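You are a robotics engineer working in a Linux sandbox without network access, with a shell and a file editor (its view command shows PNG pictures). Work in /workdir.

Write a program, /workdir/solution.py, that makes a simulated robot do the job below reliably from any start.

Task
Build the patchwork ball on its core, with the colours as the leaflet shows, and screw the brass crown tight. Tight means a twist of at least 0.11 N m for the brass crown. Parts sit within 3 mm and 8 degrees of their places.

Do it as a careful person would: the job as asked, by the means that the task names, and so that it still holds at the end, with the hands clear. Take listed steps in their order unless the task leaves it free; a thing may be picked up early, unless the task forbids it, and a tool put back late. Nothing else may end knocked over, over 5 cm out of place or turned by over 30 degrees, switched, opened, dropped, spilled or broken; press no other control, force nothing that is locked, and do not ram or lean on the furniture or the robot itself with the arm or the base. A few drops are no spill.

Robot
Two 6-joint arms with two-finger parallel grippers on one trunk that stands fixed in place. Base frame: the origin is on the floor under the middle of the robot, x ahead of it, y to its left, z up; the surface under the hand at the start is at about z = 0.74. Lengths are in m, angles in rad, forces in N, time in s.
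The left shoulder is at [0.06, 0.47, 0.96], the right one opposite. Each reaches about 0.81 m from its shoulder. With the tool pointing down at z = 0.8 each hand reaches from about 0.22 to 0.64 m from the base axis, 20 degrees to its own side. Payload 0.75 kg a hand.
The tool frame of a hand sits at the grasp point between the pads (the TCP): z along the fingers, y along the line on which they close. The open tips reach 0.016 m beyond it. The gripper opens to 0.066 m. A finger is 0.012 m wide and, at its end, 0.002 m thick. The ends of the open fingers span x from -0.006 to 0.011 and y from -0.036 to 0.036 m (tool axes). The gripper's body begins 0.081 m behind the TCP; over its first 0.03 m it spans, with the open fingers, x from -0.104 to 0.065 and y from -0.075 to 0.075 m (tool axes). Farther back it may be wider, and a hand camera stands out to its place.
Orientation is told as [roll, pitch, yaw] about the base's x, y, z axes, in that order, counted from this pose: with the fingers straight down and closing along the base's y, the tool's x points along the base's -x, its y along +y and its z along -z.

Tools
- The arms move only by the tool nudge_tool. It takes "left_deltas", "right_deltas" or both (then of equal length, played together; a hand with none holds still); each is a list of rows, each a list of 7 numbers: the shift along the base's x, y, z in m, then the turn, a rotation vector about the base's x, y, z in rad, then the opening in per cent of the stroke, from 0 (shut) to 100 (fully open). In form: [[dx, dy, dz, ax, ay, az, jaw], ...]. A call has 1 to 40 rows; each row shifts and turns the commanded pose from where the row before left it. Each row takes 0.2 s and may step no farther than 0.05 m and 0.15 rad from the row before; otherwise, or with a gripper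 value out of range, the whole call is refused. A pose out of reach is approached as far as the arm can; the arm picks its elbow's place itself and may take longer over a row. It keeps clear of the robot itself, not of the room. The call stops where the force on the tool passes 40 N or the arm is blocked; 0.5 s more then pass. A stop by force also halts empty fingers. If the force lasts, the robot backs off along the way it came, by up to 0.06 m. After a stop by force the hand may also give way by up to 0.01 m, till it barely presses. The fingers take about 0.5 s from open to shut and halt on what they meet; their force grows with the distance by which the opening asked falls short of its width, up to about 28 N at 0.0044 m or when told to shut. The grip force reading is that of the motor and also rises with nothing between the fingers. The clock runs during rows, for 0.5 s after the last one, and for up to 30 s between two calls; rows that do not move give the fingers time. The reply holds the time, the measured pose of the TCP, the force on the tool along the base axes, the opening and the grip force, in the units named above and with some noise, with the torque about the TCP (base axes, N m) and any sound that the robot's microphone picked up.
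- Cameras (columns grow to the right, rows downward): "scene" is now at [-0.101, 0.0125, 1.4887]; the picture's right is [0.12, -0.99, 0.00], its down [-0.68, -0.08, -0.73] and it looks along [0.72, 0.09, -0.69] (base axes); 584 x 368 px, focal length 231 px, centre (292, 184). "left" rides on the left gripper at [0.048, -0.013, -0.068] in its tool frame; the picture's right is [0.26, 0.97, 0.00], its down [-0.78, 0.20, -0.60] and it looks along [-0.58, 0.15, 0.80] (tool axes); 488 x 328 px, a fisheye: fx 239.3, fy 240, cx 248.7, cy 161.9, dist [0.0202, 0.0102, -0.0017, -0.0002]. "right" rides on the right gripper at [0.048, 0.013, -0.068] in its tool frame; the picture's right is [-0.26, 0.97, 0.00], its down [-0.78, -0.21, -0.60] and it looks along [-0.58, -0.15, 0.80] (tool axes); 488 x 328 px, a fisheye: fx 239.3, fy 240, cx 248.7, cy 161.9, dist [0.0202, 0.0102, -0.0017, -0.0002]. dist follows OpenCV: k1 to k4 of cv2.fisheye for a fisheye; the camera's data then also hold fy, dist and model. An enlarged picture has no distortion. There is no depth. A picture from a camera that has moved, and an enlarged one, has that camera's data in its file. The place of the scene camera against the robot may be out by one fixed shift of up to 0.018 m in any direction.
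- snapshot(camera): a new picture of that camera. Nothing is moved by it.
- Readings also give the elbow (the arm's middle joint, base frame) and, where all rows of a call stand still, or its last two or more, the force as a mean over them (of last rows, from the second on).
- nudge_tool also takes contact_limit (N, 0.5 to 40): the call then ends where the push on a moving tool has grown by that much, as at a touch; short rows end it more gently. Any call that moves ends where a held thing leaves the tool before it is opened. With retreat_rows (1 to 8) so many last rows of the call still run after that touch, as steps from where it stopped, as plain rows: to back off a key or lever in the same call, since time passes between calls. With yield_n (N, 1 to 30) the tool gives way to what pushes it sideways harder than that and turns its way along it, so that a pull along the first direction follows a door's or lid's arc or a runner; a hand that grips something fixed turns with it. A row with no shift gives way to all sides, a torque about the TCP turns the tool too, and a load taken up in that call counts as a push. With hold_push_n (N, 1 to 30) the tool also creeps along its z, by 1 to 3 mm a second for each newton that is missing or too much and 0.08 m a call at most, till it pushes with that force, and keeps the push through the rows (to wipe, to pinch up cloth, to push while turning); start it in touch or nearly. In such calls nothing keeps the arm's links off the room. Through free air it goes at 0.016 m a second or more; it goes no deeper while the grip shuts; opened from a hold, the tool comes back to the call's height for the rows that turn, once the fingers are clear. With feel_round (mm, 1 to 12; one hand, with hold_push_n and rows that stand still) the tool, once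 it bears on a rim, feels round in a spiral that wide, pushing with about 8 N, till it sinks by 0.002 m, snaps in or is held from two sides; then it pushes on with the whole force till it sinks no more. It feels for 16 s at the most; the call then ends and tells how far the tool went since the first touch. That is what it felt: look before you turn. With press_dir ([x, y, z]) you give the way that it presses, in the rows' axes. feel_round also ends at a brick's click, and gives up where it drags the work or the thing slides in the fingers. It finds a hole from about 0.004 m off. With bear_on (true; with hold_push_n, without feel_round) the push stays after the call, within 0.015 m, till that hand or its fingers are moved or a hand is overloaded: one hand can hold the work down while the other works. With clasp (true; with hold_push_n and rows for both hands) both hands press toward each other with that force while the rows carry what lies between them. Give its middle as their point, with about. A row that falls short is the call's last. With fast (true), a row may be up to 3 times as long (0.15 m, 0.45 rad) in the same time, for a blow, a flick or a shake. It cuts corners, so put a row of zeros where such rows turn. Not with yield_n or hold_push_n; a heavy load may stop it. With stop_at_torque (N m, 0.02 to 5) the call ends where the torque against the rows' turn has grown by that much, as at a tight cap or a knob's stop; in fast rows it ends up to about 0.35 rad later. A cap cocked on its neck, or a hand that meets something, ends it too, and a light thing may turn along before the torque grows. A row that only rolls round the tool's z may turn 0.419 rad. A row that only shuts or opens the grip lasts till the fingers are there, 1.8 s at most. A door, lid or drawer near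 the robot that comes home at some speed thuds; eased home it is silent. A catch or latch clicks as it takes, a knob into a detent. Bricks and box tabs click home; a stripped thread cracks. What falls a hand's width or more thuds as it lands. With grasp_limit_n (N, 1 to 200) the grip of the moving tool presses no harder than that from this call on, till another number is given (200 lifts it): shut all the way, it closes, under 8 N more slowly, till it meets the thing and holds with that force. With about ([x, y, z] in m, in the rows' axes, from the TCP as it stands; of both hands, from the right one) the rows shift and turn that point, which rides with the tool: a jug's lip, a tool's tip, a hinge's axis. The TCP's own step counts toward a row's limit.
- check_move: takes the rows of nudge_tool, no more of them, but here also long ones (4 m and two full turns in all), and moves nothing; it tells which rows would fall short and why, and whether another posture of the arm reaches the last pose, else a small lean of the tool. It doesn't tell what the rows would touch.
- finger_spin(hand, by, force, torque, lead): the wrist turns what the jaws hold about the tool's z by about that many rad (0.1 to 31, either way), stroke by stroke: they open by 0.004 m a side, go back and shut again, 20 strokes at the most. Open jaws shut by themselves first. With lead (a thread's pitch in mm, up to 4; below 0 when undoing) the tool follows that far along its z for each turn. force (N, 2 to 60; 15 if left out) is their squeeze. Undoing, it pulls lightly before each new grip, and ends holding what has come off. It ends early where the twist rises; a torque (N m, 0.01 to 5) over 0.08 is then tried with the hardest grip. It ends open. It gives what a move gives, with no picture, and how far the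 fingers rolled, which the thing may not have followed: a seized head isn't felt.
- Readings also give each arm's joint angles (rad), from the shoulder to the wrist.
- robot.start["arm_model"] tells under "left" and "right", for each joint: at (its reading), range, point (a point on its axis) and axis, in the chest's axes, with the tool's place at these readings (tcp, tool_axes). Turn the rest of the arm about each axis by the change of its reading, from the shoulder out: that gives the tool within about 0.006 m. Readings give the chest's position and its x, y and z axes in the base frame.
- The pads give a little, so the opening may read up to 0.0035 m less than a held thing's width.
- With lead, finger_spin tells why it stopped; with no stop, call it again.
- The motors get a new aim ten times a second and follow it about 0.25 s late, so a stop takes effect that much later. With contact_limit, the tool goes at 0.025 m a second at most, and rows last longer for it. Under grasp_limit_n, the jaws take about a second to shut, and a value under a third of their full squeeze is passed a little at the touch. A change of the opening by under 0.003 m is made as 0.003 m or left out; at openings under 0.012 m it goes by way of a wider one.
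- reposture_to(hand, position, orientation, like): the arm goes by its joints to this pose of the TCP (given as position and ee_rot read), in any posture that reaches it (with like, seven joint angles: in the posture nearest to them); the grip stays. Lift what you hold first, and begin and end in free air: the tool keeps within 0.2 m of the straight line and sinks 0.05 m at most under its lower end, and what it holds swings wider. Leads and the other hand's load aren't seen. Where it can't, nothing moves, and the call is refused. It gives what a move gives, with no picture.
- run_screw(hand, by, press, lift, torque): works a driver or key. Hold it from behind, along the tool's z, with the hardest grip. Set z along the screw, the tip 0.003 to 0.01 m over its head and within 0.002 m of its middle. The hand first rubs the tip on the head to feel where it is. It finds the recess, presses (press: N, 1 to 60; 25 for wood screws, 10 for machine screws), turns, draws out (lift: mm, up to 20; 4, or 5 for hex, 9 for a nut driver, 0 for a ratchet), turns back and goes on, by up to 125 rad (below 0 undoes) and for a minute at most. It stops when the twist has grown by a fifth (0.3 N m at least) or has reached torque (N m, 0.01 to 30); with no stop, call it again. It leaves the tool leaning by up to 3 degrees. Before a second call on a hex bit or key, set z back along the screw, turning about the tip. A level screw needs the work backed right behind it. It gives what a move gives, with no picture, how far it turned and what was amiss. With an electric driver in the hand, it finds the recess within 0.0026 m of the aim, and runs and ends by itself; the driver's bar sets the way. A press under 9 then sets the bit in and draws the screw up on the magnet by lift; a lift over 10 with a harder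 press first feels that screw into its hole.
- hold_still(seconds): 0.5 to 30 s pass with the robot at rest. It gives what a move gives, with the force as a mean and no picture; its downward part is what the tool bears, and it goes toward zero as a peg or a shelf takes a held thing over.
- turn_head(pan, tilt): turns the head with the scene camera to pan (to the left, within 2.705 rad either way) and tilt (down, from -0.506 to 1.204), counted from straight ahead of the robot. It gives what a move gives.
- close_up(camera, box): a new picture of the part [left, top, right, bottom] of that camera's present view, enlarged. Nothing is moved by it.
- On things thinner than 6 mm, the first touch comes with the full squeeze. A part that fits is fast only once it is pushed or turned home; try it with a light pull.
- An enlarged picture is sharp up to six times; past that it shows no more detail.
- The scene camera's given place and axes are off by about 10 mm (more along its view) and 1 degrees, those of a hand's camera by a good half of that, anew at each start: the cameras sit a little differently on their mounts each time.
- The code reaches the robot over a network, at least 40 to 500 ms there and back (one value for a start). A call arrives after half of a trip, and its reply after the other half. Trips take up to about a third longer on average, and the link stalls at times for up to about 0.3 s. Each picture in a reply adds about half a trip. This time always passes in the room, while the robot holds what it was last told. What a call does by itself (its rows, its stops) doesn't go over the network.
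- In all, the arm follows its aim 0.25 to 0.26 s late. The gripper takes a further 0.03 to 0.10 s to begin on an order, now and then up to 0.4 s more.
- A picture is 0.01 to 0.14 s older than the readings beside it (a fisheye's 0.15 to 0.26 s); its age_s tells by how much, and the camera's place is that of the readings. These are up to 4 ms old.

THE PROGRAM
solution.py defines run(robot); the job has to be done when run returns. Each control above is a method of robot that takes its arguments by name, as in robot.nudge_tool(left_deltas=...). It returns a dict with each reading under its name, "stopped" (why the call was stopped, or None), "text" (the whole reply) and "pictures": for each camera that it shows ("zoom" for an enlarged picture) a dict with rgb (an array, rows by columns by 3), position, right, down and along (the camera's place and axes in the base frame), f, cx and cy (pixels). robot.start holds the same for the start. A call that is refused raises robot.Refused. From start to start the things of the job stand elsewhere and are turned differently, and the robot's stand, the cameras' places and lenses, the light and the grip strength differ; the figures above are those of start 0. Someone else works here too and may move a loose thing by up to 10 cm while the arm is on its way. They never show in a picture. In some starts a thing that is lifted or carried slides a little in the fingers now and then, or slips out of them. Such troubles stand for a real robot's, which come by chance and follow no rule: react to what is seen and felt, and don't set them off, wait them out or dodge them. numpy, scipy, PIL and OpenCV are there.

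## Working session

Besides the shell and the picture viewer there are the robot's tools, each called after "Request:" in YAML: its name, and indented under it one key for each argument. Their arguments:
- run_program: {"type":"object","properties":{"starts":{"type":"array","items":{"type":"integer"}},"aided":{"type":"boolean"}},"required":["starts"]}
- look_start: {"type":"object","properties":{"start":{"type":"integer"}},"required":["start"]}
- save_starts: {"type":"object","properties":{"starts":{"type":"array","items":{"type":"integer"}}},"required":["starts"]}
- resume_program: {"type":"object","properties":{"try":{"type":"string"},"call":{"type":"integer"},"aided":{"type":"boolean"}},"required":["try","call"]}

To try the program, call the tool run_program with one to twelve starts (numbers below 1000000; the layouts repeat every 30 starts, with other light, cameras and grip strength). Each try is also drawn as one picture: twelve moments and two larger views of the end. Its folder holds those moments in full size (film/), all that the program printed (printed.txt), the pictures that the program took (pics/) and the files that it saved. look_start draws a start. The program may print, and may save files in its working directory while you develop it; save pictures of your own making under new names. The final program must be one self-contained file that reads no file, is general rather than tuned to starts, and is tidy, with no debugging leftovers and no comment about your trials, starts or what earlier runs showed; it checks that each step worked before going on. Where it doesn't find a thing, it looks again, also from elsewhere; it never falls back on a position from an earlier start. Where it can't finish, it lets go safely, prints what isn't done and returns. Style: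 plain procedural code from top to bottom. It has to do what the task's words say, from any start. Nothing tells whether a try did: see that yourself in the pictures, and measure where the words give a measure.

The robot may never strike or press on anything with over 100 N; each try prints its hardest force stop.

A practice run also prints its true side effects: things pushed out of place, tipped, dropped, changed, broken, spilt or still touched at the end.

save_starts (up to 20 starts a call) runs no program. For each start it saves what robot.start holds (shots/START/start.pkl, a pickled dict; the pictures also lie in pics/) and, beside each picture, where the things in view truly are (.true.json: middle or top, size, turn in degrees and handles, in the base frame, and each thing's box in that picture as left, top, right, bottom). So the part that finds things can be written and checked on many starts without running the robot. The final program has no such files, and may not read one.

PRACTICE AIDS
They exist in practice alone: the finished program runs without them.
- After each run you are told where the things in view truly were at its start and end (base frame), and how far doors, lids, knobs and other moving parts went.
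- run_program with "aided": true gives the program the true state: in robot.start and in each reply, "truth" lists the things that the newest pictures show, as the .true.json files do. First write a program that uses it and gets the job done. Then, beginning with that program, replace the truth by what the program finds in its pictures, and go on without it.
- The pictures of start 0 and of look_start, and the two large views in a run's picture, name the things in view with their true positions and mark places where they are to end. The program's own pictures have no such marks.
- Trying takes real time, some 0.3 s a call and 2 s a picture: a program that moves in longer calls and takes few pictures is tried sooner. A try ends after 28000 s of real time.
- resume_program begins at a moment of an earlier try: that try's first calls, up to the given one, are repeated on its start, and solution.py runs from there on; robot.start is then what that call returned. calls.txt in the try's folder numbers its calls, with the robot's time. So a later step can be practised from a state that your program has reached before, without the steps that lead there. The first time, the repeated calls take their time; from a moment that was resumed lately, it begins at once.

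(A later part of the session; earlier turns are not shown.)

```bash
cd /workdir; cat src/c_vision.py src/d_arm.py
```

```text
# ---------------------------------------------------------------- fitting shapes to pictures

def stated_camera(picture):
    axes = np.c_[picture["right"], picture["down"], picture["along"]]
    return frame(picture["position"], Rotation.from_matrix(axes).as_matrix())


def as_view(picture, eye, screens=()):
    """An undistorted picture with its camera's pose and the (shape, pose) pairs that stand in its way."""
    logs = np.log(picture["rgb"].astype(np.float32) + 12)
    red, green, blue = cv2.split(logs)
    tones = cv2.merge([logs.mean(2), 1.5 * (red - blue), 2.5 * (green - (red + blue) / 2)])
    return {"rgb": picture["rgb"], "tones": tones, "f": picture["f"], "eye": eye, "screens": list(screens),
            "centre": np.array([picture["cx"], picture["cy"]]) - 0.5}


def pixels(view, points):
    """Where points, given in the camera's frame, show."""
    return points[..., :2] / points[..., 2:] * view["f"] + view["centre"]


def hidden(points, eye, shape, owner=None):
    covered = np.zeros(len(points), bool)
    rays = eye - points
    rays /= norm(rays, axis=1)[:, None]
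    for k, part in enumerate(shape):
        if part["planes"] is None:
            continue
        to_middle = part["middle"] - points
        near = ~covered & ((to_middle ** 2).sum(1) - (to_middle * rays).sum(1) ** 2 < part["radius"] ** 2)
        if owner is not None:
            near &= owner != k
        if near.any():
            normals, offsets = part["planes"][:, :3], part["planes"][:, 3]
            slope = rays[near] @ normals.T + 1e-12
            meet = -(points[near] @ normals.T + offsets) / slope
            enter, leave = np.where(slope < 0, meet, -1).max(1), np.where(slope > 0, meet, 9).min(1)
            covered[near] = np.maximum(enter, 0.4 * MM) < leave
    return covered


def outline(view, shape, pose):
    """The visible edge points of a shape: their places, pixels, outward picture normals and weights."""
    T = inv(view["eye"]) @ pose
    eye = inv(T)[:3, 3]
    edges = np.vstack([part["edges"] for part in shape])
    owner = np.concatenate([np.full(len(part["edges"]), k) for k, part in enumerate(shape)])
    rays = eye - edges[:, :3]
    rays /= norm(rays, axis=1)[:, None]
    first, second = (rays * edges[:, 6:9]).sum(1), (rays * edges[:, 9:12]).sum(1)
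    border = (first > 0) != (second > 0)
    seen = apply(T, edges[:, :3])
    at = pixels(view, seen)
    keep = border | ((first > 0.1) & (second > 0.1) & (edges[:, 12] > 0))
    keep &= (seen[:, 2] > 0.01) & (at > 3).all(1) & (at < np.array(view["rgb"].shape[1::-1]) - 4).all(1)
    keep[keep] = ~hidden(edges[keep, :3], eye, shape, owner[keep])
    for screen, place in view["screens"]:
        into = inv(place) @ view["eye"]
        keep[keep] = ~hidden(apply(into, seen[keep]), into[:3, 3], screen)
    edges, seen, at = edges[keep], seen[keep], at[keep]
    along = pixels(view, seen + edges[:, 3:6] @ T[:3, :3].T * 1e-4) - at
    length = norm(along, axis=1) + 1e-12
    across = np.c_[along[:, 1], -along[:, 0]] / length[:, None]
    outward = pixels(view, seen + (edges[:, 6:9] + edges[:, 9:12]) @ T[:3, :3].T * 1e-4) - at
    across *= np.where((across * outward).sum(1) < 0, -1, 1)[:, None]
    return {"points": edges[:, :3], "seen": seen, "at": at, "across": across, "border": border[keep],
            "weight": np.minimum(1, length * seen[:, 2] / view["f"] / 1e-4)}


def profiles(image, line, steps):
    """The image sampled across each outline point."""
    along = np.c_[-line["across"][:, 1], line["across"][:, 0]]
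    grids = [(line["at"] + a * along)[:, None] + steps[None, :, None] * line["across"][:, None] for a in (-2, 0, 2)]
    return sum(cv2.remap(image, grid.astype(np.float32), None, cv2.INTER_LINEAR, borderMode=cv2.BORDER_REPLICATE)
               for grid in grids) / 3


def edge_candidates(view, line, reach, mask):
    """Offsets of the picture's edges across each outline point, and how much each looks like the shape's edge."""
    grain = max(1, reach / 4)
    steps = np.arange(-14, 15) * 0.75 * grain
    if ("blurred", grain) not in view:
        view["blurred", grain] = cv2.GaussianBlur(view["tones"], (0, 0), 0.6 * grain)
    tones = profiles(view["blurred", grain], line, steps)
    strength = norm(tones[:, 2:] - tones[:, :-2], axis=2)
    before, here, after = strength[:, :-2], strength[:, 1:-1], strength[:, 2:]
    fraction = np.clip(0.5 * (after - before) / (2 * here - before - after + 1e-9), -0.5, 0.5)
    likeness = ((here >= after) & (here > before)) * here ** 2 / (here ** 2 + 0.07 ** 2)
    if mask is not None:
        inside = np.pad(profiles(cv2.GaussianBlur(mask, (0, 0), 1.5 * grain), line, steps), ((0, 0), (1, 1)), "edge")
        leaving = np.clip(2 * (inside[:, :-6] - inside[:, 6:]), 0, 1)
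        likeness *= np.where(line["border"][:, None], 0.1 + 0.9 * leaving, 0.5)
    return steps[2:-2] + fraction * 0.75 * grain, likeness


def fit(view, shape, pose, prior, spread, pivot, mask=None, reaches=(8, 5, 3, 2, 1.5, 1, 1)):
    """Draw a pose onto the picture's edges; gives the share of the outline that is confirmed, and the pose."""
    stiffness = 1 / np.array(spread) ** 2
    for reach in reaches:
        line = outline(view, shape, pose)
        if len(line["at"]) < 20:
            return 0.0, pose
        offsets, likeness = edge_candidates(view, line, reach, mask)
        seen, across = line["seen"], line["across"]
        pull = np.c_[across, -(across * seen[:, :2]).sum(1) / seen[:, 2]] * view["f"] / seen[:, 2:]
        pull = pull @ view["eye"][:3, :3].T
        jacobian = np.c_[pull, np.cross(apply(pose, line["points"]) - apply(pose, pivot), pull)]
        strayed, step = difference(pose, prior, pivot), np.zeros(6)
        for _ in range(4):
            votes = likeness * np.exp(-0.5 * ((offsets - (jacobian @ step)[:, None]) / reach) ** 2)
            total = votes.sum(1)
            confidence = total / (total + 0.25)
            weighted = jacobian.T * line["weight"] * confidence / (2.5 * reach) ** 2
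            step = np.linalg.solve(weighted @ jacobian + np.diag(stiffness),
                                   weighted @ ((votes * offsets).sum(1) / (total + 1e-9)) - stiffness * strayed)
        pose = displaced(pose, step, pivot)
    return confidence @ line["weight"] / line["weight"].sum(), pose


def edge_maps(view, scale, mask):
    """For 16 directions, how much each pixel looks like an inner edge and like the shape's border."""
    def slopes(image, blur):
        small = cv2.resize(image, None, fx=1 / scale, fy=1 / scale, interpolation=cv2.INTER_AREA)
        small = cv2.GaussianBlur(small, (0, 0), blur)
        return cv2.Sobel(small, cv2.CV_32F, 1, 0) / 4, cv2.Sobel(small, cv2.CV_32F, 0, 1) / 4

    def widened(image):
        return cv2.dilate(image.astype(np.float32), np.ones((3, 3)))

    right, down = slopes(view["tones"], 0.7)
    mask_slopes = None if mask is None else slopes(mask, 1.2)
    maps = []
    for angle in np.arange(16) * np.pi / 8:
        c, s = np.cos(angle), np.sin(angle)
        across, along = ((right * c + down * s) ** 2).sum(2), ((down * c - right * s) ** 2).sum(2)
        edge = cv2.GaussianBlur(widened(across / (across + 2 * along + 0.12 ** 2)), (0, 0), 0.8)
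        if mask is None:
            maps.append((edge, edge))
        else:
            leaving = widened(np.clip(-3 * (mask_slopes[0] * c + mask_slopes[1] * s), 0, 1))
            maps.append((0.5 * edge, edge * (0.15 + 0.85 * leaving)))
    return np.array(maps)


def on_level(view, pixel, height):
    """The point at the given height that shows at a pixel."""
    place = view["eye"][:3, 3]
    ray = view["eye"][:3, :3] @ np.r_[(pixel - view["centre"]) / view["f"], 1]
    return place + ray * (height - place[2]) / ray[2]


def search(view, shape, poses, reach, pivot, mask=None, keep=4, scale=4):
    """Slide each pose across the picture by up to reach, at its own height; gives the best-matching ones."""
    to_camera = inv(view["eye"])
    half = int(reach * view["f"] / abs(apply(to_camera @ poses[0], pivot)[2]) / scale) + 1
    if view.get("edge maps", (0,))[0] is not mask:
        view["edge maps"] = mask, edge_maps(view, scale, mask)
    maps = np.pad(view["edge maps"][1], [(0, 0), (0, 0), (half + 1, half + 1), (half + 1, half + 1)], constant_values=0.1)
    found = []
    for pose in poses:
        line = outline(view, shape, pose)
        if len(line["at"]) < 20:
            continue
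        some = slice(None, None, max(1, len(line["at"]) // 150))
        cells = np.round((line["at"][some] + 0.5) / scale + 0.5).astype(int)
        directions = np.round(np.arctan2(line["across"][some, 1], line["across"][some, 0]) * 8 / np.pi).astype(int) % 16
        weights = line["weight"][some].astype(np.float32)
        match = sum(weight * maps[direction, int(border), v:v + 2 * half + 1, u:u + 2 * half + 1]
                    for (u, v), direction, border, weight in zip(cells, directions, line["border"][some], weights))
        match /= weights.sum()
        centre = apply(pose, pivot)
        pixel = pixels(view, apply(to_camera, centre))
        for v, u in zip(*np.nonzero((match == cv2.dilate(match, np.ones((5, 5)))) & (match > 0.85 * match.max()))):
            slide = on_level(view, pixel + scale * np.array([u - half, v - half]), centre[2]) - centre
            found.append((match[v, u], frame(slide) @ pose))
    return [pose for _, pose in sorted(found, key=score_of, reverse=True)[:keep]]


def score_of(candidate):
    return candidate[0]


def silhouette(view, shape, pose):
    filled = np.zeros(view["rgb"].shape[:2], np.uint8)
    for part in shape:
        if part["planes"] is not None:
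            corners = apply(inv(view["eye"]) @ pose, part["corners"])
            corners[:, 2] = np.maximum(corners[:, 2], 0.005)
            cv2.fillConvexPoly(filled, cv2.convexHull(pixels(view, corners).round().astype(np.int32)), 1)
    return filled


def colour_mask(view, shape, pose, pivot, doubt):
    """How likely each pixel is to belong to a thing, learned from the colours in and around its expected place."""
    free = sum(silhouette(view, *screen) for screen in view["screens"][:1]) == 0
    filled = silhouette(view, shape, pose)
    scale = view["f"] / apply(inv(view["eye"]) @ pose, pivot)[2]
    depth, distance = (cv2.distanceTransform(image, cv2.DIST_L2, 3) / scale for image in (filled, 1 - filled))
    bins = np.clip((cv2.GaussianBlur(view["tones"], (0, 0), 1) - [2, -3, -2.5]) / [0.2, 0.14, 0.1], 0, [19, 47, 39])
    bins = tuple(bins.astype(int).transpose(2, 0, 1))
    densities = []
    for sample in (free & (depth > min(doubt, 0.5 * depth.max())), (distance > doubt) & (distance < doubt + 0.025)):
        counts = np.zeros((20, 48, 40))
        np.add.at(counts, tuple(index[sample] for index in bins), 1 / (sample.sum() + 1))
        densities.append(gaussian_filter(counts, 0.7))
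    inside, outside = densities
    return ((inside + 1e-6) / (inside + outside + 2e-6)).astype(np.float32)[bins]


# ---------------------------------------------------------------- arms

SIDE = {"left": 1, "right": -1}
LOWEST = np.array([-3.054, -1.815, 0.035, -3.054, -1.833, -3.054])
HIGHEST = np.array([3.054, 1.2217, 3.107, 3.054, 2.199, 3.054])
FRICTION = np.array([3.5, 9.5, 7.0, 3.0, 1.5, 4.0]) * 1e-3  # how far a moving joint trails its command
DOWN = about_y(np.pi)
FULL_OPENING = 0.066
READINGS = {}
ARM = {hand: {"offset": np.zeros(6), "slack": np.zeros(6), "jaw": 100} for hand in SIDE}


def shoulder(hand):
    return np.array([0.06, 0.47 * SIDE[hand], 0.96])


def forward(hand, q):
    return (frame(shoulder(hand)) @ about_z(q[0]) @ about_y(q[1]) @ shift(0.0595, 0, 0.3) @ about_y(q[2])
            @ shift(z=0.3) @ about_z(q[3]) @ about_y(q[4]) @ about_z(q[5]) @ shift(z=0.1998))


def inverse(hand, T):
    """The joint angles for a tool pose, or None beyond the arm's length."""
    upper, bend = np.hypot(0.0595, 0.3), np.arctan2(0.0595, 0.3)
    wrist = T[:3, 3] - 0.1998 * T[:3, 2] - shoulder(hand)
    cosine = (wrist @ wrist - upper ** 2 - 0.09) / (0.6 * upper)
    if abs(cosine) > 1:
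        return None
    elbow = np.arccos(cosine)
    swing = np.arctan2(wrist[1], wrist[0])
    lean = np.arctan2(np.hypot(*wrist[:2]), wrist[2]) - np.arctan2(0.3 * np.sin(elbow), upper + 0.3 * cosine)
    M = (about_z(swing) @ about_y(lean + elbow)).T @ T
    return np.array([swing, lean - bend, elbow + bend, np.arctan2(M[1, 2], M[0, 2]),
                     np.arccos(np.clip(M[2, 2], -1, 1)), np.arctan2(M[2, 1], -M[2, 0])])


def motor_angles(hand):
    R = Rotation.from_euler("xyz", READINGS[hand + "_ee_rot"]).as_matrix()
    return inverse(hand, frame(READINGS[hand + "_position"], R) @ DOWN)


def joints(hand):
    return motor_angles(hand) + ARM[hand]["offset"]


def tool(hand):
    return forward(hand, joints(hand))


def opening(hand):
    return READINGS[hand + "_gripper_width"]


def sag(q):
    elbow, forearm = 0.306 * np.sin(q[1] + 0.196), 0.3 * np.sin(q[1] + q[2])
    return np.array([0, 0.05 * elbow + 0.031 * forearm, 0.031 * forearm, 0, 0, 0])


def commanded(hand, q, slack):
    """The pose to ask for so that the arm, sagging and trailing, comes to the joint angles q."""
    return forward(hand, q - ARM[hand]["offset"] + slack - sag(q))


def play(robot, hand, rows, **options):
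    """Send rows; tell whether all of them ran."""
    for first in range(0, len(rows), 40):
        reply = robot.nudge_tool(**{hand + "_deltas": rows[first:first + 40]}, **options)
        READINGS.update(reply)
        if reply["stopped"] or any("out of reach" in key for key in reply):
            ARM[hand]["slack"] = sag(joints(hand))
            return False
    return True


def follow(robot, hand, path, stride=0.045, rest=0, **options):
    """Go through a list of joint angles, leading each joint by what its friction holds back."""
    arm, q = ARM[hand], joints(hand)
    pose, rows = commanded(hand, q, arm["slack"]), []
    for goal in path:
        slack = np.where(abs(goal - q) > 1e-3, FRICTION * np.sign(goal - q), arm["slack"])
        count = 1
        while True:
            poses = [pose] + [commanded(hand, q + (goal - q) * t, arm["slack"] + (slack - arm["slack"]) * t)
                              for t in np.arange(1, count + 1) / count]
            steps = np.array([difference(b, a) for a, b in zip(poses, poses[1:])])
            excess = max(norm(steps[:, :3], axis=1).max() / stride, norm(steps[:, 3:], axis=1).max() / 0.145)
            if excess <= 1:
                break
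            count = int(np.ceil(count * excess))
        rows += [step + [arm["jaw"]] for step in steps.tolist()]
        pose, q, arm["slack"] = poses[-1], goal, slack
    return play(robot, hand, rows + [[0] * 6 + [arm["jaw"]]] * rest, **options)


def straight(hand, start, goal, spacing=0.02):
    """Joint angles along the straight way between two tool poses."""
    step = difference(goal, start)
    count = int(max(norm(step[:3]) / spacing, norm(step[3:]) / 0.14)) + 1
    return [inverse(hand, displaced(start, step * t)) for t in np.arange(1, count + 1) / count]


def settle(robot, hand, goal, tolerance=0.8 * MM, tries=8):
    """Correct the tool's pose by its readings until it is within the tolerance."""
    for _ in range(tries):
        miss = difference(goal, tool(hand))
        if norm(miss[:2]) < tolerance and abs(miss[2]) < 1.5 * tolerance and norm(miss[3:]) < 15 * tolerance:
            return True
        q = joints(hand)
        follow(robot, hand, [q + 0.8 * (inverse(hand, goal) - q)], stride=0.003, rest=1)
    return False


def set_jaws(robot, hand, width, **options):
    ARM[hand]["jaw"] = float(np.clip(100 * width / FULL_OPENING, 0, 100))
    play(robot, hand, [[0] * 6 + [ARM[hand]["jaw"]]], **options)
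```

```bash
cd /workdir; cat src/e_eyes.py src/f_kinds.py src/g_finding.py
```

```text
# ---------------------------------------------------------------- hand cameras and their calibration

SIGHTINGS = []  # measurements of the core, from which the joints' offsets and the cameras' mounts are learned
SITES = []  # the places (x, y, heading) at which the core has stood
CORE_PIVOT = (0, 0, 0.1)


def eye(hand):
    return tool(hand) @ ARM[hand]["mount"]


def close_view(robot, hand, centre, radius):
    """An enlarged view of a ball of space, or None if the hand's camera doesn't face it."""
    focal, middle, size = ARM[hand]["lens"]
    x, y, z = apply(inv(eye(hand)), centre)
    angle = np.arctan2(np.hypot(x, y), z)
    at = middle + focal * angle * np.array([x, y]) / np.hypot(x, y)
    half = np.clip(focal * np.arcsin(min(1, radius / norm([x, y, z]))), 40, size.min() / 2)
    at = np.clip(at, half, size - half)
    picture = robot.close_up(camera=hand, box=np.r_[at - half, at + half].astype(int).tolist())["pictures"]["zoom"]
    return as_view(picture, eye(hand), [(finger_shapes(opening(hand)), tool(hand))])


def learn_mount(robot, hand):
    """Find the camera's true place on the hand from how it sees the open fingers."""
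    lens = robot.start["pictures"][hand]
    ARM[hand]["lens"] = lens["f"], np.array([lens["cx"], lens["cy"]]), np.array(lens["rgb"].shape[1::-1])
    picture = robot.close_up(camera=hand, box=[84, 0, 412, 328])["pictures"]["zoom"]
    stated = inv(tool(hand)) @ stated_camera(picture)
    view, fingers = as_view(picture, stated), finger_shapes(opening(hand))
    light = view["tones"][..., 0]
    dark = np.clip((np.percentile(light, 75) - light) / 0.5, 0, 1).astype(np.float32)
    starts = [search(view, fingers, [frame(stated[:3, 2] * depth)], 0.012, (0, 0, 0), dark, keep=1)[0]
              for depth in (-0.016, -0.008, 0, 0.008, 0.016)]
    score, pose = max((fit(view, fingers, start, np.eye(4), [0.01] * 3 + [0.012] * 3, stated[:3, 3], dark)
                       for start in starts), key=score_of)
    ARM[hand]["mount"] = ARM[hand]["first mount"] = inv(pose) @ stated
    return score


def site_pose(site):
    return shift(site[0], site[1], TABLE) @ about_z(site[2])


def calibrate():
    """Fit the joints' offsets, the cameras' mounts and the core's places to all sightings."""
    def unpack(values):
        for hand, part in zip(SIDE, values[:24].reshape(2, 12)):
            ARM[hand]["offset"] = part[:6]
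            ARM[hand]["mount"] = ARM[hand]["first mount"] @ frame(part[6:9], turn(part[9:]))
            ARM[hand]["learned"] = part
        SITES[:] = values[24:].reshape(-1, 3)

    def misfits(values):
        unpack(values)
        misses = [difference(forward(hand, angles + ARM[hand]["offset"]) @ ARM[hand]["mount"] @ seen,
                             site_pose(SITES[site]), CORE_PIVOT) / ([0.4 * MM] * 3 + [0.15 * DEG] * 3)
                  for hand, angles, seen, site in SIGHTINGS]
        tamed = [miss / (1 + miss @ miss / 50) ** 0.25 for miss in misses]
        return np.concatenate(tamed + [values[:24] / np.tile([2.5 * DEG] * 6 + [1.5 * MM] * 3 + [0.5 * DEG] * 3, 2)])

    values = np.concatenate([ARM[hand].get("learned", np.zeros(12)) for hand in SIDE] + SITES)
    unpack(least_squares(misfits, values, x_scale=0.01, max_nfev=8).x)


# ---------------------------------------------------------------- the kinds of things

def corners_of(shape):
    return np.vstack([part["corners"] for part in shape if part["planes"] is not None])


def lying(shape, middle, down, height=0):
    """The pose of a shape on the table, its middle over the origin and one of its own directions pointing down."""
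    R = Rotation.align_vectors([-UP], [down])[0].as_matrix()
    T = frame(-R @ middle, R)
    return shift(z=TABLE + height - apply(T, corners_of(shape))[:, 2].min()) @ T


def pinches(a, b, depth, cost, pad=2.5):
    """Grips from all sides that close on the points a and b (mm) with the tips reaching so much beyond them."""
    grips = []
    for first, second in ((a, b), (b, a)):
        y = np.subtract(second, first) / norm(np.subtract(second, first))
        x = np.cross(y, UP) / norm(np.cross(y, UP))
        chord = frame(np.add(a, b) / 2 * MM, np.c_[x, y, np.cross(x, y)])
        grips += [{"pose": chord @ about_y(spin) @ shift(-pad * MM, 0, (depth - 16) * MM), "cost": cost,
                   "width": norm(np.subtract(a, b)) * MM} for spin in np.arange(0, 360, 5) * DEG]
    return grips


def all_round(grips, step, first=0):
    return [dict(grip, pose=about_z(angle * DEG) @ grip["pose"]) for angle in range(first, 360, step) for grip in grips]


def segment_grips():
    """The firmest grip is from a side face to the opposite corner; others serve to move a segment about."""
    grips = []
    for x, y, z in ((47.7, 26.8, 4), (47.1, 26.4, 7.5), (46.3, 26, 11), (45, 25.2, 15), (43, 24, 20), (40.7, 22.7, 25)):
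        grips += pinches((x, -y, z), (x, y, z), 4.5, 1.5 + z / 30)
        grips += pinches((11.5, 0, z), (x + 7, 0, z), 4.5, 2 + z / 30)
        for side in (-1, 1):
            corner, normal = np.array([x, -side * y, z]), np.array([-0.5, side * 0.866, 0])
            grips += pinches(corner - (0.67 + corner @ normal) * normal, corner, 4.5, z / 30)
            grips += pinches((11.5, -5.8 * side, z), (x, y * side, z), 4.5, 2 + z / 30)
    return grips


SEGMENT_MIDDLE = np.array([33.4, 0, 17]) * MM
FLAT, DOME = (lying(SEGMENT, SEGMENT_MIDDLE, down) for down in (-UP, (0.831, 0, 0.556)))
ON_SIDES = [lying(SEGMENT, SEGMENT_MIDDLE, (-0.5, 0.866 * side, 0)) for side in (-1, 1)]
PEGGED = lying(SEGMENT, SEGMENT_MIDDLE, UP, 0.012)
ON_TABLE, ON_REST = shift(z=TABLE), shift(z=TABLE + 0.024)

# period: the turn after which a kind looks the same; bulk: the room that it takes up; rests: how it can lie
KINDS = {
    "segment": {"shape": SEGMENT, "middle": SEGMENT_MIDDLE, "radius": 0.034, "period": 360, "bulk": SEGMENT[:1],
                "rests": [FLAT, PEGGED, DOME, *ON_SIDES], "grips": segment_grips()},
    "ring": {"shape": RING, "middle": 0.0045 * UP, "radius": 0.057, "period": 10,
             "bulk": [solid(lathe([(57, 0), (57, 9)], 24))], "rests": [ON_REST, ON_TABLE],
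             "grips": all_round(pinches((23.25, 0, 6.5), (56.5, 0, 6.5), 4, 0), 15)},
    "crown": {"shape": CROWN, "middle": 0.014 * UP, "radius": 0.031, "period": 30, "bulk": CROWN, "rests": [ON_TABLE],
              "grips": all_round(pinches((-13.5, 0, 22), (13.5, 0, 22), 8, 0, 0), 30, 15)},
    "core": {"shape": CORE, "middle": 0.05 * UP, "radius": 0.075, "period": 60,
             "bulk": [solid(lathe([(61, 0), (61, 6.7), (29, 35.5)], 24)), *CORE[2:]], "rests": [ON_TABLE],
             "grips": all_round(pinches((-22.75, 0, 60), (22.75, 0, 60), 16, 0), 60)}}
KIND_OF = {"core": "core", "ring": "ring", "crown": "crown", "red": "segment", "blue": "segment", "cream": "segment"}


# ---------------------------------------------------------------- finding things

THINGS = []  # each with its name, kind and pose
SCENE = {"marks": [], "core's way": []}
STANDING = [0.02, 0.02, 0.002, 0.025, 0.025, 0.3]  # how far a fit may stray for a thing that stands on something
CELL = 0.004
MAP = np.array([0.16, -0.76]) + CELL * np.dstack(np.mgrid[:180, :380])  # the x and y of each cell of the table's map


def core():
    return THINGS[0]


def middle(thing):
    return apply(thing["pose"], thing["kind"]["middle"])


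def ramp(values, low, high):
    return np.clip((values - low) / (high - low), 0, 1).astype(np.float32)


def from_above(view, image, height):
    """A picture redrawn as a map of the level at that height; rows run along x, columns along y."""
    seen = apply(inv(view["eye"]), np.dstack([MAP, np.full(MAP.shape[:2], height)]))
    at = np.where(seen[..., 2:] > 0.01, pixels(view, seen), -9).astype(np.float32)
    return cv2.remap(cv2.GaussianBlur(image, (0, 0), 1.5), at, None, cv2.INTER_LINEAR)


def colours(view):
    """How much each pixel looks like the bare table and like each thing, judged against the table's wood."""
    red, green, blue = cv2.split(cv2.GaussianBlur(np.log(view["rgb"].astype(np.float32) + 6), (0, 0), 1))
    warm, yellow = red - green, green - blue
    woody = (abs(warm - 0.26) < 0.14) & (abs(yellow - 0.38) < 0.2)
    warm, yellow, light = (channel - np.median(channel[woody]) for channel in (warm, yellow, green))
    greenish = 0.5 * yellow - warm
    return {"wood": ramp(abs(greenish), 0.1, 0.06) * ramp(abs(yellow), 0.3, 0.22),
            "red": ramp(warm, 0.2, 0.5) * ramp(greenish, -0.15, -0.3),
            "blue": ramp(yellow, -0.45, -0.65),
            "cream": ramp(greenish, 0.04, 0.09) * ramp(yellow, 0.3, 0.15) * ramp(yellow, -0.42, -0.32)
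            * ramp(light, -0.6, -0.3),
            "ring": ramp(greenish, 0.06, 0.12) * ramp(yellow, 0.08, 0.18) * ramp(yellow, 0.7, 0.5),
            "crown": ramp(greenish, 0.05, 0.15) * ramp(yellow, 0.3, 0.5),
            "core": ramp(light, -0.25, -0.5) * ramp(yellow, -0.05, -0.15) * ramp(yellow, -0.65, -0.5)
            * ramp(warm, 0.1, 0)}


def filled_in(mask, size):
    return cv2.morphologyEx(mask, cv2.MORPH_CLOSE, cv2.getStructuringElement(cv2.MORPH_ELLIPSE, (size, size)))


def cut_out(view, mask, centre, radius, size=192):
    """The part of a view and of its mask around a point, brought to a fixed size."""
    seen = apply(inv(view["eye"]), centre)
    zoom = size / 2 / (view["f"] * radius / seen[2])
    offset = size / 2 - zoom * pixels(view, seen)
    rgb, mask = (cv2.warpAffine(image, np.c_[zoom * np.eye(2), offset], (size, size), borderMode=cv2.BORDER_REPLICATE)
                 for image in (view["rgb"], mask))
    cx, cy = zoom * view["centre"] + offset + 0.5
    return as_view({"rgb": rgb, "f": zoom * view["f"], "cx": cx, "cy": cy}, view["eye"]), mask


def best_fit(view, kind, poses, reach, spread, mask, keep=4):
    """The best of the poses, each slid by up to reach and then fitted, as (score, pose)."""
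    starts = search(view, kind["shape"], poses, reach, kind["middle"], mask, keep, min(4, len(view["rgb"]) // 64))
    fits = [fit(view, kind["shape"], start, start, spread, kind["middle"], mask) for start in starts]
    return max(fits, key=score_of, default=(0.0, poses[0]))


def any_way_up(view, kind, place, mask):
    """The best fit, as (score, pose), of a thing that lies near a place in any of its resting poses."""
    fits = []
    for rest in kind["rests"]:
        poses = [shift(*place[:2]) @ about_z(angle * DEG) @ rest for angle in range(0, kind["period"], 10)]
        fits.append(best_fit(view, kind, poses, 0.025, STANDING, mask, 5))
    return max(fits, key=score_of)


def candidates(view, tints, name, count, open_ground):
    """Try a thing's shape on the blobs of its colour; gives (score, name, pose) for each of them."""
    kind = KINDS[KIND_OF[name]]
    height = TABLE + 0.01 if name == "core" else apply(kind["rests"][0], kind["middle"])[2]
    chart, size = from_above(view, tints[name], height), kind["radius"] / CELL
    blobs = (cv2.GaussianBlur(chart, (0, 0), 0.5 * size) - cv2.GaussianBlur(chart, (0, 0), 1.3 * size)) * open_ground
    peaks = np.argwhere((blobs == cv2.dilate(blobs, np.ones((11, 11)))) & (blobs > 0.04))
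    found = []
    for cell in peaks[np.argsort(-blobs[tuple(peaks.T)])][:count]:
        part, mask = cut_out(view, tints[name], np.r_[MAP[tuple(cell)], height + 0.04 * (name == "core")], kind["radius"] + 0.035)
        score, pose = any_way_up(part, kind, MAP[tuple(cell)], None if name == "core" else filled_in(mask, 9))
        if name != "core" and score > 0.25:
            score, pose = fit(part, kind["shape"], pose, pose, STANDING, kind["middle"],
                              colour_mask(part, kind["shape"], pose, kind["middle"], 0.003), (3, 2, 1, 1))
        inside = silhouette(part, kind["shape"], pose)
        around = cv2.dilate(inside, np.ones((31, 31))) - inside
        contrast = (mask * inside).sum() / (inside.sum() + 1) - (mask * around).sum() / (around.sum() + 1)
        found.append((score * (0.6 + 0.4 * ramp(contrast, 0.1, 0.35)) * (contrast > 0.05), name, pose))
    return found


def find_missing(view, ground):
    """Give a pose to those things without one that show in the view."""
    unexplained, found = np.ones(view["rgb"].shape[:2], np.uint8), []
    for thing in THINGS:
        if thing["pose"] is not None and thing["name"] == "core":
            unexplained &= 1 - cv2.dilate(silhouette(view, thing["kind"]["shape"], thing["pose"]), np.ones((5, 5)))
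        elif thing["pose"] is not None:
            ground = ground * (norm(MAP - middle(thing)[:2], axis=2) > 0.025)
    tints = {name: tint * unexplained for name, tint in colours(view).items()}
    for name in KIND_OF:
        count = sum(thing["name"] == name for thing in missing())
        if count:
            found += candidates(view, tints, name, 2 * count + 3, ground)
    for score, name, pose in sorted(found, key=score_of, reverse=True):
        thing = next((thing for thing in missing() if thing["name"] == name), None)
        if thing and score > 0.44:
            centre = apply(pose, thing["kind"]["middle"])
            if all(other["pose"] is None or norm((middle(other) - centre)[:2]) > 0.03 for other in THINGS):
                thing.update(pose=pose, doubt=0.025, ray=apply(inv(view["eye"]), centre))


def missing():
    return [thing for thing in THINGS if thing["pose"] is None and "grip" not in thing]


def table_top(view, tints):
    """The map cells that lie on the table."""
    wood = cv2.morphologyEx((from_above(view, tints["wood"], TABLE) > 0.5).astype(np.uint8), cv2.MORPH_OPEN, np.ones((7, 7)))
    outlines, _ = cv2.findContours(wood, cv2.RETR_EXTERNAL, cv2.CHAIN_APPROX_SIMPLE)
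    return cv2.fillConvexPoly(np.zeros_like(wood), cv2.convexHull(max(outlines, key=cv2.contourArea)), 1)
```

```bash
cd /workdir; cat src/h_planning.py src/i_looking.py
```

```text
# ---------------------------------------------------------------- keeping clear, and choosing grips

FIXTURES = []  # solids that stay where they are
STANDOFF = 0.06
SPARE_OPENING = 0.016
RELEASE_OPENING = 0.008


def hand_points(width):
    """Points on the fingers, the gripper's body, its camera and the wrist, in the tool frame."""
    points = []
    for z in (16, 12, 7, 0, -10, -20, -32, -45, -57, -69):
        t = min(1.1, (16 - z) / 61)
        points += [(x, side * (width / MM / 2 + y), z) for side in (-1, 1) for y in (6.5 * t, 2.05 + 28 * t)
                   for x in np.linspace(-2.4 - 22.6 * t, 7.4 + 12.1 * t, 3)]
    points += [(x, y, -81) for x in np.linspace(-104, 65, 9) for y in np.linspace(-75, 75, 8)]
    points += [(x, y, -111) for x in (-104, 65) for y in np.linspace(-75, 75, 8)]
    points += [(x, y, -68) for x in (36, 60) for y in (-25, 0, 25)]
    return np.vstack([points, lathe([(60, -111), (55, -140), (50, -170), (50, -200)], 12)]) * MM


def obstacles(*ignored):
    """The solids to keep clear of, with some more room around things that only the scene camera has seen."""
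    solids = list(FIXTURES)
    for thing in THINGS:
        if thing["pose"] is not None and not any(thing is other for other in ignored):
            solids += [dict(part, planes=part["planes"] - [0, 0, 0, 0.15 * thing["doubt"]])
                       for part in moved(thing["kind"]["bulk"], thing["pose"])]
    return solids


def clearance(T, points, solids):
    """The least room left around points of the tool frame; the farther from the tips, the more they need."""
    need = np.clip(0.001 + 0.04 * (0.016 - points[:, 2]), 0.001, 0.005)
    points = apply(T, points)
    room = (points[:, 2] - TABLE - need).min()
    for part in solids:
        if norm(part["middle"] - T[:3, 3]) < part["radius"] + 0.23:
            near = ((points - part["middle"]) ** 2).sum(1) < (part["radius"] + 0.03) ** 2
            if near.any():
                gaps = (points[near] @ part["planes"][:, :3].T + part["planes"][:, 3]).max(1)
                room = min(room, (gaps - need[near]).min())
    return room


def strain(hand, T):
    """A cost that grows near the ends of the arm's range, and is infinite beyond them."""
    q = inverse(hand, T)
    if q is None:
        return np.inf
    motors = q - ARM[hand]["offset"]
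    spare = min(HIGHEST[1] - motors[1], (motors[2] - 0.33) / 3, (motors[4] - 0.2) / 2, (2.3 - abs(motors[3])) / 3,
                (HIGHEST[5] - 0.05 - abs(motors[5])) / 2, 1.9 - motors[4], 2.7 - motors[2])
    return np.inf if spare < 0.01 else 5 * max(0, 0.12 - spare)


def lean(T):
    return np.arccos(np.clip(-T[2, 2], -1, 1))


def reach_cost(hand, T, width, solids):
    """What it costs to come in along the fingers to a grip at T and to lift from there."""
    cost = 0
    way = [T, shift(z=0.04) @ T, T @ shift(z=-STANDOFF), T @ shift(z=-0.03), T @ shift(z=-0.015)]
    for pose in way[:3]:
        cost = max(cost, strain(hand, pose))
        if cost == np.inf:
            return cost
    points, room = hand_points(min(FULL_OPENING, width + SPARE_OPENING)), 1
    for pose in way:
        room = min(room, clearance(pose, points, solids))
        if room < 0:
            return np.inf
    return cost + 100 * max(0, 0.002 - room)


def ways_to_pick(thing, hands):
    """The (cost, hand, grip) by which a thing can be taken, the best first."""
    solids, ways = obstacles(thing), []
    for hand in hands:
        for grip in thing["kind"]["grips"]:
            T = thing["pose"] @ grip["pose"]
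            if lean(T) < 62 * DEG and strain(hand, T) < np.inf:
                ways.append((grip["cost"] + lean(T) + strain(hand, T), hand, grip))
    for cost, hand, grip in sorted(ways, key=score_of):
        cost += reach_cost(hand, thing["pose"] @ grip["pose"], grip["width"], solids)
        if cost < np.inf:
            yield cost, hand, grip


def seat_pose(seat, grip):
    """Where a part belongs on the core; a round part's turn is counted from the grip on it."""
    if seat["hole"][0]:
        return seat["pose"]
    side = grip["pose"][:2, 3] if norm(grip["pose"][:2, 3]) > 0.02 else grip["pose"][:2, 1]
    return seat["pose"] @ about_z(-np.arctan2(side[1], side[0]))


def way_to_seat(hand, grip, seats, solids):
    """The best (cost, seat, drop) for a thing in that grip: it is let go as low as the fingers fit."""
    best, points = (np.inf, None, None), hand_points(grip["width"] + RELEASE_OPENING)
    for seat in seats:
        T = core()["pose"] @ seat_pose(seat, grip) @ grip["pose"]
        if lean(T) > seat["lean"]:
            continue
        cost = max(strain(hand, shift(z=height) @ T) for height in (0, seat["entry"] + 0.02)) + 0.5 * lean(T)
        if cost < best[0]:
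            for height in seat["drops"]:
                if len(seat["drops"]) > 1 and clearance(shift(z=height) @ T, points, solids) < 0:
                    break
                best = min(best, (cost + 40 * height, seat, height), key=score_of)
    return best


def plan_fitting(things, seats):
    """The best (thing, hand, grip) that leads straight from the table to a seat, or None."""
    best, solids = (np.inf, None), obstacles()
    for thing in things:
        for cost, hand, grip in ways_to_pick(thing, SIDE):
            if cost > best[0] or grip["cost"] > 1:
                break
            best = min(best, (cost + way_to_seat(hand, grip, seats, solids)[0], (thing, hand, grip)), key=score_of)
    return best[1]


def cells_of(places):
    return ((places[..., :2] - MAP[0, 0]) / CELL).round().astype(np.int32)


def distance_map(solids):
    """For each map cell, how far it is from the footprints of the solids."""
    free = np.ones(MAP.shape[:2], np.uint8)
    for part in solids:
        cv2.fillConvexPoly(free, cv2.convexHull(cells_of(part["corners"])[:, ::-1].copy()), 0)
    return cv2.distanceTransform(free, cv2.DIST_L2, 5) * CELL


def free_spots(hand, thing):
    """Places on the table, handy for that arm, that leave room around a thing and for the core's way."""
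    points = MAP
    room = np.minimum(distance_map(obstacles(thing)), cv2.distanceTransform(SCENE["table"], cv2.DIST_L2, 5) * CELL - 0.02)
    for place in [core()["pose"][:2, 3], *SCENE["core's way"][::3]]:
        room = np.minimum(room, norm(points - place, axis=2) - 0.1)
    room -= thing["kind"]["radius"]
    merit = np.minimum(room, 0.06) - 0.3 * abs(norm(points - shoulder(hand)[:2], axis=2) - 0.4)
    merit[(room < 0.01) | (points[..., 0] < 0.24 + thing["kind"]["radius"])] = -np.inf
    spots = []
    while len(spots) < 4 and merit.max() > -np.inf:
        spots.append(points[np.unravel_index(merit.argmax(), merit.shape)])
        merit[norm(points - spots[-1], axis=2) < 0.06] = -np.inf
    return spots


def way_to_table(hand, grip, spots, stances, solids):
    """The best (cost, pose) in which to set down a thing in that grip."""
    ways = []
    for order, stance in enumerate(stances):
        if lean(stance @ grip["pose"]) < 62 * DEG:
            poses = [(rank, shift(*spot, 0.001) @ about_z(angle) @ stance)
                     for rank, spot in enumerate(spots) for angle in np.arange(12) * 30 * DEG]
            ways += [(0.5 * order + 0.2 * rank + lean(pose @ grip["pose"]) + strain(hand, pose @ grip["pose"])
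                      + 0.1 * abs(wrap(heading(pose) - np.pi)), pose) for rank, pose in poses]
    for cost, pose in sorted(ways, key=score_of):
        if cost < np.inf and reach_cost(hand, pose @ grip["pose"], grip["width"] - 0.006, solids) < np.inf:
            return cost, pose
    return np.inf, None


def plan_moving(things, stances):
    """The best (thing, hand, grip) by which one of the things can be set down at a handy spot, or None."""
    best = np.inf, None
    for thing in things:
        spots, solids = {hand: free_spots(hand, thing) for hand in SIDE}, obstacles(thing)
        for count, (cost, hand, grip) in enumerate(ways_to_pick(thing, SIDE)):
            if cost > best[0] or (count > 10 and best[1]):
                break
            best = min(best, (cost + way_to_table(hand, grip, spots[hand], stances, solids)[0], (thing, hand, grip)),
                       key=score_of)
    return best[1]


def plan_core_way():
    """The cheapest way, as map points, on which to slide the core to where both hands reach all round it."""
    points = MAP[::2, ::2]
    far = [norm(points - shoulder(hand)[:2], axis=2) for hand in SIDE]
    fixed, loose = distance_map(FIXTURES)[::2, ::2], distance_map(obstacles(core())[len(FIXTURES):])[::2, ::2]
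    fixed = np.minimum(fixed, cv2.distanceTransform(SCENE["table"], cv2.DIST_L2, 5)[::2, ::2] * CELL - 0.02)
    toll = 1 + 30 * ramp(fixed, 0.075, 0.06) + 3 * ramp(fixed, 0.11, 0.07) + 4 * ramp(loose, 0.09, 0.07)
    toll += 30 * ramp(np.minimum(*far), 0.67, 0.72) + 1000 * (fixed < 0.06)
    graph = grid_to_graph(toll)
    start = norm(points - core()["pose"][:2, 3], axis=2).argmin()
    costs, previous = dijkstra(graph, indices=start, return_predecessors=True)
    unfit = 60 * np.maximum(0, np.maximum(*far) - 0.525) + 60 * np.maximum(0, 0.26 - points[..., 0])
    unfit += 0.6 * ramp(loose, 0.11, 0.07) + 1.5 * ramp(fixed, 0.11, 0.06)
    cells = [(2 * CELL * costs + unfit.ravel()).argmin()]
    while cells[-1] != start:
        cells.append(previous[cells[-1]])
    return points.reshape(-1, 2)[cells[::-1]]


def grid_to_graph(toll):
    index = np.arange(toll.size).reshape(toll.shape)
    inner, links = index[2:-2, 2:-2].ravel(), []
    for step in [(a, b) for a in range(-2, 3) for b in range(-2, 3) if np.gcd(a, b) == 1]:
        neighbours = inner + step[0] * toll.shape[1] + step[1]
        links.append([toll.ravel()[neighbours] * norm(step), inner, neighbours])
    weights, sources, targets = np.hstack(links)
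    return csr_matrix((weights, (sources.astype(int), targets.astype(int))), shape=(toll.size, toll.size))


def plan_slide(way):
    """The (hand, grip, end) for the longest straight pull along the way, or None."""
    start, solids = core()["pose"], obstacles(core())
    room = distance_map(solids)
    least = min(0.068, room[tuple(cells_of(start[:3, 3]))] - CELL)
    ways = list(ways_to_pick(core(), SIDE))
    for end in way[norm(way - start[:2, 3], axis=1) < 0.16][:0:-1]:
        stops = start[:2, 3] + np.linspace(0, 1, 9)[:, None] * (end - start[:2, 3])
        if room[tuple(cells_of(stops).T)].min() < least:
            continue
        for _, hand, grip in ways:
            poses = [shift(*stop - start[:2, 3]) @ start @ grip["pose"] for stop in stops[::-2]]
            if lean(poses[0]) > 24 * DEG and all(reach_cost(hand, T, grip["width"], solids) < np.inf for T in poses):
                return hand, grip, end
    return None


def raised(hand, T, height):
    """The pose lifted to at least that height, and drawn toward the shoulder as far as the arm needs."""
    inward = (shoulder(hand) - T[:3, 3]) * [1, 1, 0]
    for pull in np.arange(0, 0.4, 0.02):
        pose = frame(pull * inward + UP * max(0, height - T[2, 3])) @ T
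        q = inverse(hand, pose)
        if q is not None and (q[2] > 0.45 or height <= T[2, 3]):
            return pose
    return T


def route(hand, goal):
    """Joint angles that lead up, across and down to a pose, no higher than is needed to pass over everything."""
    load = ARM[hand].get("load")
    points, solids, start = hand_points(FULL_OPENING), obstacles(), tool(hand)
    if load:
        points = np.vstack([points, apply(inv(load["grip"]["pose"]), corners_of(load["kind"]["bulk"]))])
    for height in TABLE + np.arange(0.04, 0.31, 0.03):
        first, last = raised(hand, start, height), raised(hand, goal, height)
        a, b = inverse(hand, first), inverse(hand, last)
        across = np.linspace(a, b, int(abs(b - a).max() / 0.1 + abs(b - a)[:3].max() / 0.04) + 2)
        need = np.clip(0.5 * norm(first[:2, 3] - last[:2, 3]) + 0.03 * abs(b - a).max(), 0.004, 0.018)
        if all(clearance(forward(hand, q), points, solids) > need for q in across):
            break
    up = straight(hand, start, first) + [a] if height > start[2, 3] else []
    down = [b] + straight(hand, last, goal) if height > goal[2, 3] else []
    return [q for q in up + [b] + down if q is not None]


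# ---------------------------------------------------------------- moving about and looking

def park(robot, hand):
    goal = shift(0.3, 0.55 * SIDE[hand], 1.08) @ DOWN
    if norm(difference(goal, tool(hand))[:3]) > 0.06:
        follow(robot, hand, route(hand, goal))


def travel(robot, hand, goal):
    park(robot, "left" if hand == "right" else "right")
    return follow(robot, hand, route(hand, goal), rest=1)


def glide(robot, hand, goal, stride=0.02, **options):
    path = [q for q in straight(hand, tool(hand), goal) if q is not None]
    return follow(robot, hand, path, stride, rest=1, **options)


def scene_view(robot):
    """The whole table, pieced together from enlarged pictures of the scene camera."""
    for hand in SIDE:
        park(robot, hand)
    READINGS.update(robot.turn_head(pan=0, tilt=0.9))
    rows, columns = SCENE["picture"]["rgb"].shape[:2]
    width = int(min(0.6 * SCENE["picture"]["f"], columns / 3))
    height = round(width * rows / columns)
    tiles = [[robot.close_up(camera="scene", box=[left, top, left + width, top + height])["pictures"]["zoom"]
              for left in range(columns // 2 - 3 * width // 2, columns // 2 + width, width)]
             for top in (rows // 2 - height, rows // 2)]
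    picture = dict(tiles[0][0], rgb=np.vstack([np.hstack([tile["rgb"] for tile in row]) for row in tiles]))
    SCENE.setdefault("stated", stated_camera(picture))
    return as_view(picture, SCENE.setdefault("eye", SCENE["stated"]))


def survey(robot):
    view = scene_view(robot)
    SCENE["table"] = table_top(view, colours(view))
    find_missing(view, cv2.erode(SCENE["table"], np.ones((9, 9))))


def along_ray(eye_pose, ray, height):
    direction = eye_pose[:3, :3] @ ray
    return eye_pose[:3, 3] + direction * (height - eye_pose[2, 3]) / direction[2]


def measured(thing, pose):
    """Take over a hand camera's measurement, and correct the scene camera's place with it."""
    def misfits(step):
        eye_pose = displaced(SCENE["stated"], step)
        misses = [(along_ray(eye_pose, ray, point[2]) - point)[:2] / 0.003 for ray, point in SCENE["marks"]]
        return np.concatenate([miss / (1 + miss @ miss / 9) ** 0.4 for miss in misses] + [step / 0.015])

    thing.update(pose=pose, doubt=0.004)
    if "ray" in thing:
        SCENE["marks"].append((thing.pop("ray"), middle(thing)))
        SCENE["eye"] = displaced(SCENE["stated"], least_squares(misfits, np.zeros(6), x_scale=0.01).x)
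        for other in THINGS:
            if "ray" in other:
                other["pose"] = frame(along_ray(SCENE["eye"], other["ray"], middle(other)[2]) - middle(other)) @ other["pose"]


def lose(thing):
    thing["pose"] = None
    thing.pop("ray", None)
    thing.pop("grip", None)


def view_of(robot, hand, kind, pose, reach):
    """An enlarged view of a thing, which knows what stands in its way, and the mask of the thing's colours."""
    centre = apply(pose, kind["middle"])
    view = close_view(robot, hand, centre, kind["radius"] + reach + 0.004)
    view["screens"] += [(thing["kind"]["shape"], thing["pose"]) for thing in THINGS
                        if thing["pose"] is not None and thing["pose"] is not pose and norm(middle(thing) - centre) < 0.15]
    load = ARM[hand].get("load")
    if load and load["kind"] is not kind:
        view["screens"].append((load["kind"]["shape"], held_pose(hand)))
    return view, None if kind is core()["kind"] else colour_mask(view, kind["shape"], pose, kind["middle"], 0.5 * reach)


def look_at(robot, hand, thing):
    """Measure a thing that stands on something; tell whether it is still about there."""
    kind, guess, reach = thing["kind"], thing["pose"], thing["doubt"] + 0.006
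    view, mask = view_of(robot, hand, kind, guess, reach)
    poses = [displaced(guess, [0, 0, 0, 0, 0, angle * DEG], kind["middle"]) for angle in (0, -9, 9)]
    score, pose = best_fit(view, kind, poses, reach, STANDING, mask)
    if score < 0.58 and thing is not core():
        score, pose = max((score, pose), any_way_up(view, kind, middle(thing), mask), key=score_of)
    if score < 0.42:
        lose(thing)
        return False
    measured(thing, pose)
    return True


def held_pose(hand):
    return tool(hand) @ inv(ARM[hand]["load"]["grip"]["pose"])


def look_in_hand(robot, hand):
    """Measure how the load sits in the fingers; tell whether it was made out."""
    thing = ARM[hand]["load"]
    kind, guess = thing["kind"], held_pose(hand)
    view, mask = view_of(robot, hand, kind, guess, 0.008)
    spread = [0.004] * 3 + [0.1] * 3
    score, pose = best_fit(view, kind, [guess], 0.005, spread, mask, 2)
    if score < 0.58:
        swings = [tool(hand) @ shift(z=0.01 + slip) @ about_y(angle * DEG) @ shift(z=-0.01) @ inv(thing["grip"]["pose"])
                  for angle in range(-50, 51, 10) for slip in (0, 0.005)]
        score, pose = max((score, pose), best_fit(view, kind, swings, 0.012, spread, mask), key=score_of)
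    if score > 0.4:
        thing["grip"] = dict(thing["grip"], pose=inv(pose) @ tool(hand))
    return score > 0.4


def facing(hand, point, spin, roll, distance):
    """A tool pose that faces a point from as nearly above as the arm allows."""
    bearing = np.arctan2(*(point - shoulder(hand))[1::-1])
    for extra in np.arange(0, 0.3, 0.03):
        for tilt in np.arange(15, 56, 5) * DEG:
            T = (frame(point) @ about_z(bearing) @ about_x(roll * DEG) @ about_y(-tilt) @ about_z(spin * DEG) @ DOWN
                 @ shift(z=-distance - extra))
            if strain(hand, T) < 0.3 and clearance(T, hand_points(FULL_OPENING), obstacles()) > 0.015:
                return T
    return None


def sight_core(robot, hand, reach):
    """Measure the bare core freely, and learn the arm's errors from it."""
    guess = core()["pose"]
    view = close_view(robot, hand, apply(guess, 0.07 * UP), 0.085 + reach / 2)
    poses = [shift(z=reach * height) @ guess @ about_z(angle * DEG) for height in (0, -0.3, 0.3) for angle in (0, -8, 8)]
    score, pose = best_fit(view, core()["kind"], poses, reach, [0.02] * 3 + [0.1] * 3, None)
    if score > 0.5:
        SIGHTINGS.append((hand, motor_angles(hand), inv(eye(hand)) @ pose, len(SITES) - 1))
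        calibrate()
        core()["pose"] = site_pose(SITES[-1])
    return score > 0.5


def new_site():
    SITES.append(np.r_[core()["pose"][:2, 3], heading(core()["pose"])])


def study_core(robot, hand, views):
    """Look at the core from several sides; tell whether it was seen from most of them."""
    seen = 0
    for spin, roll in views:
        first = not any(sighting[0] == hand for sighting in SIGHTINGS)
        goal = facing(hand, apply(core()["pose"], CORE_PIVOT), spin, roll, 0.13 if first else 0.1)
        if goal is not None:
            travel(robot, hand, goal)
            seen += sight_core(robot, hand, 0.06 if first else 0.03)
    return seen > len(views) / 2
```

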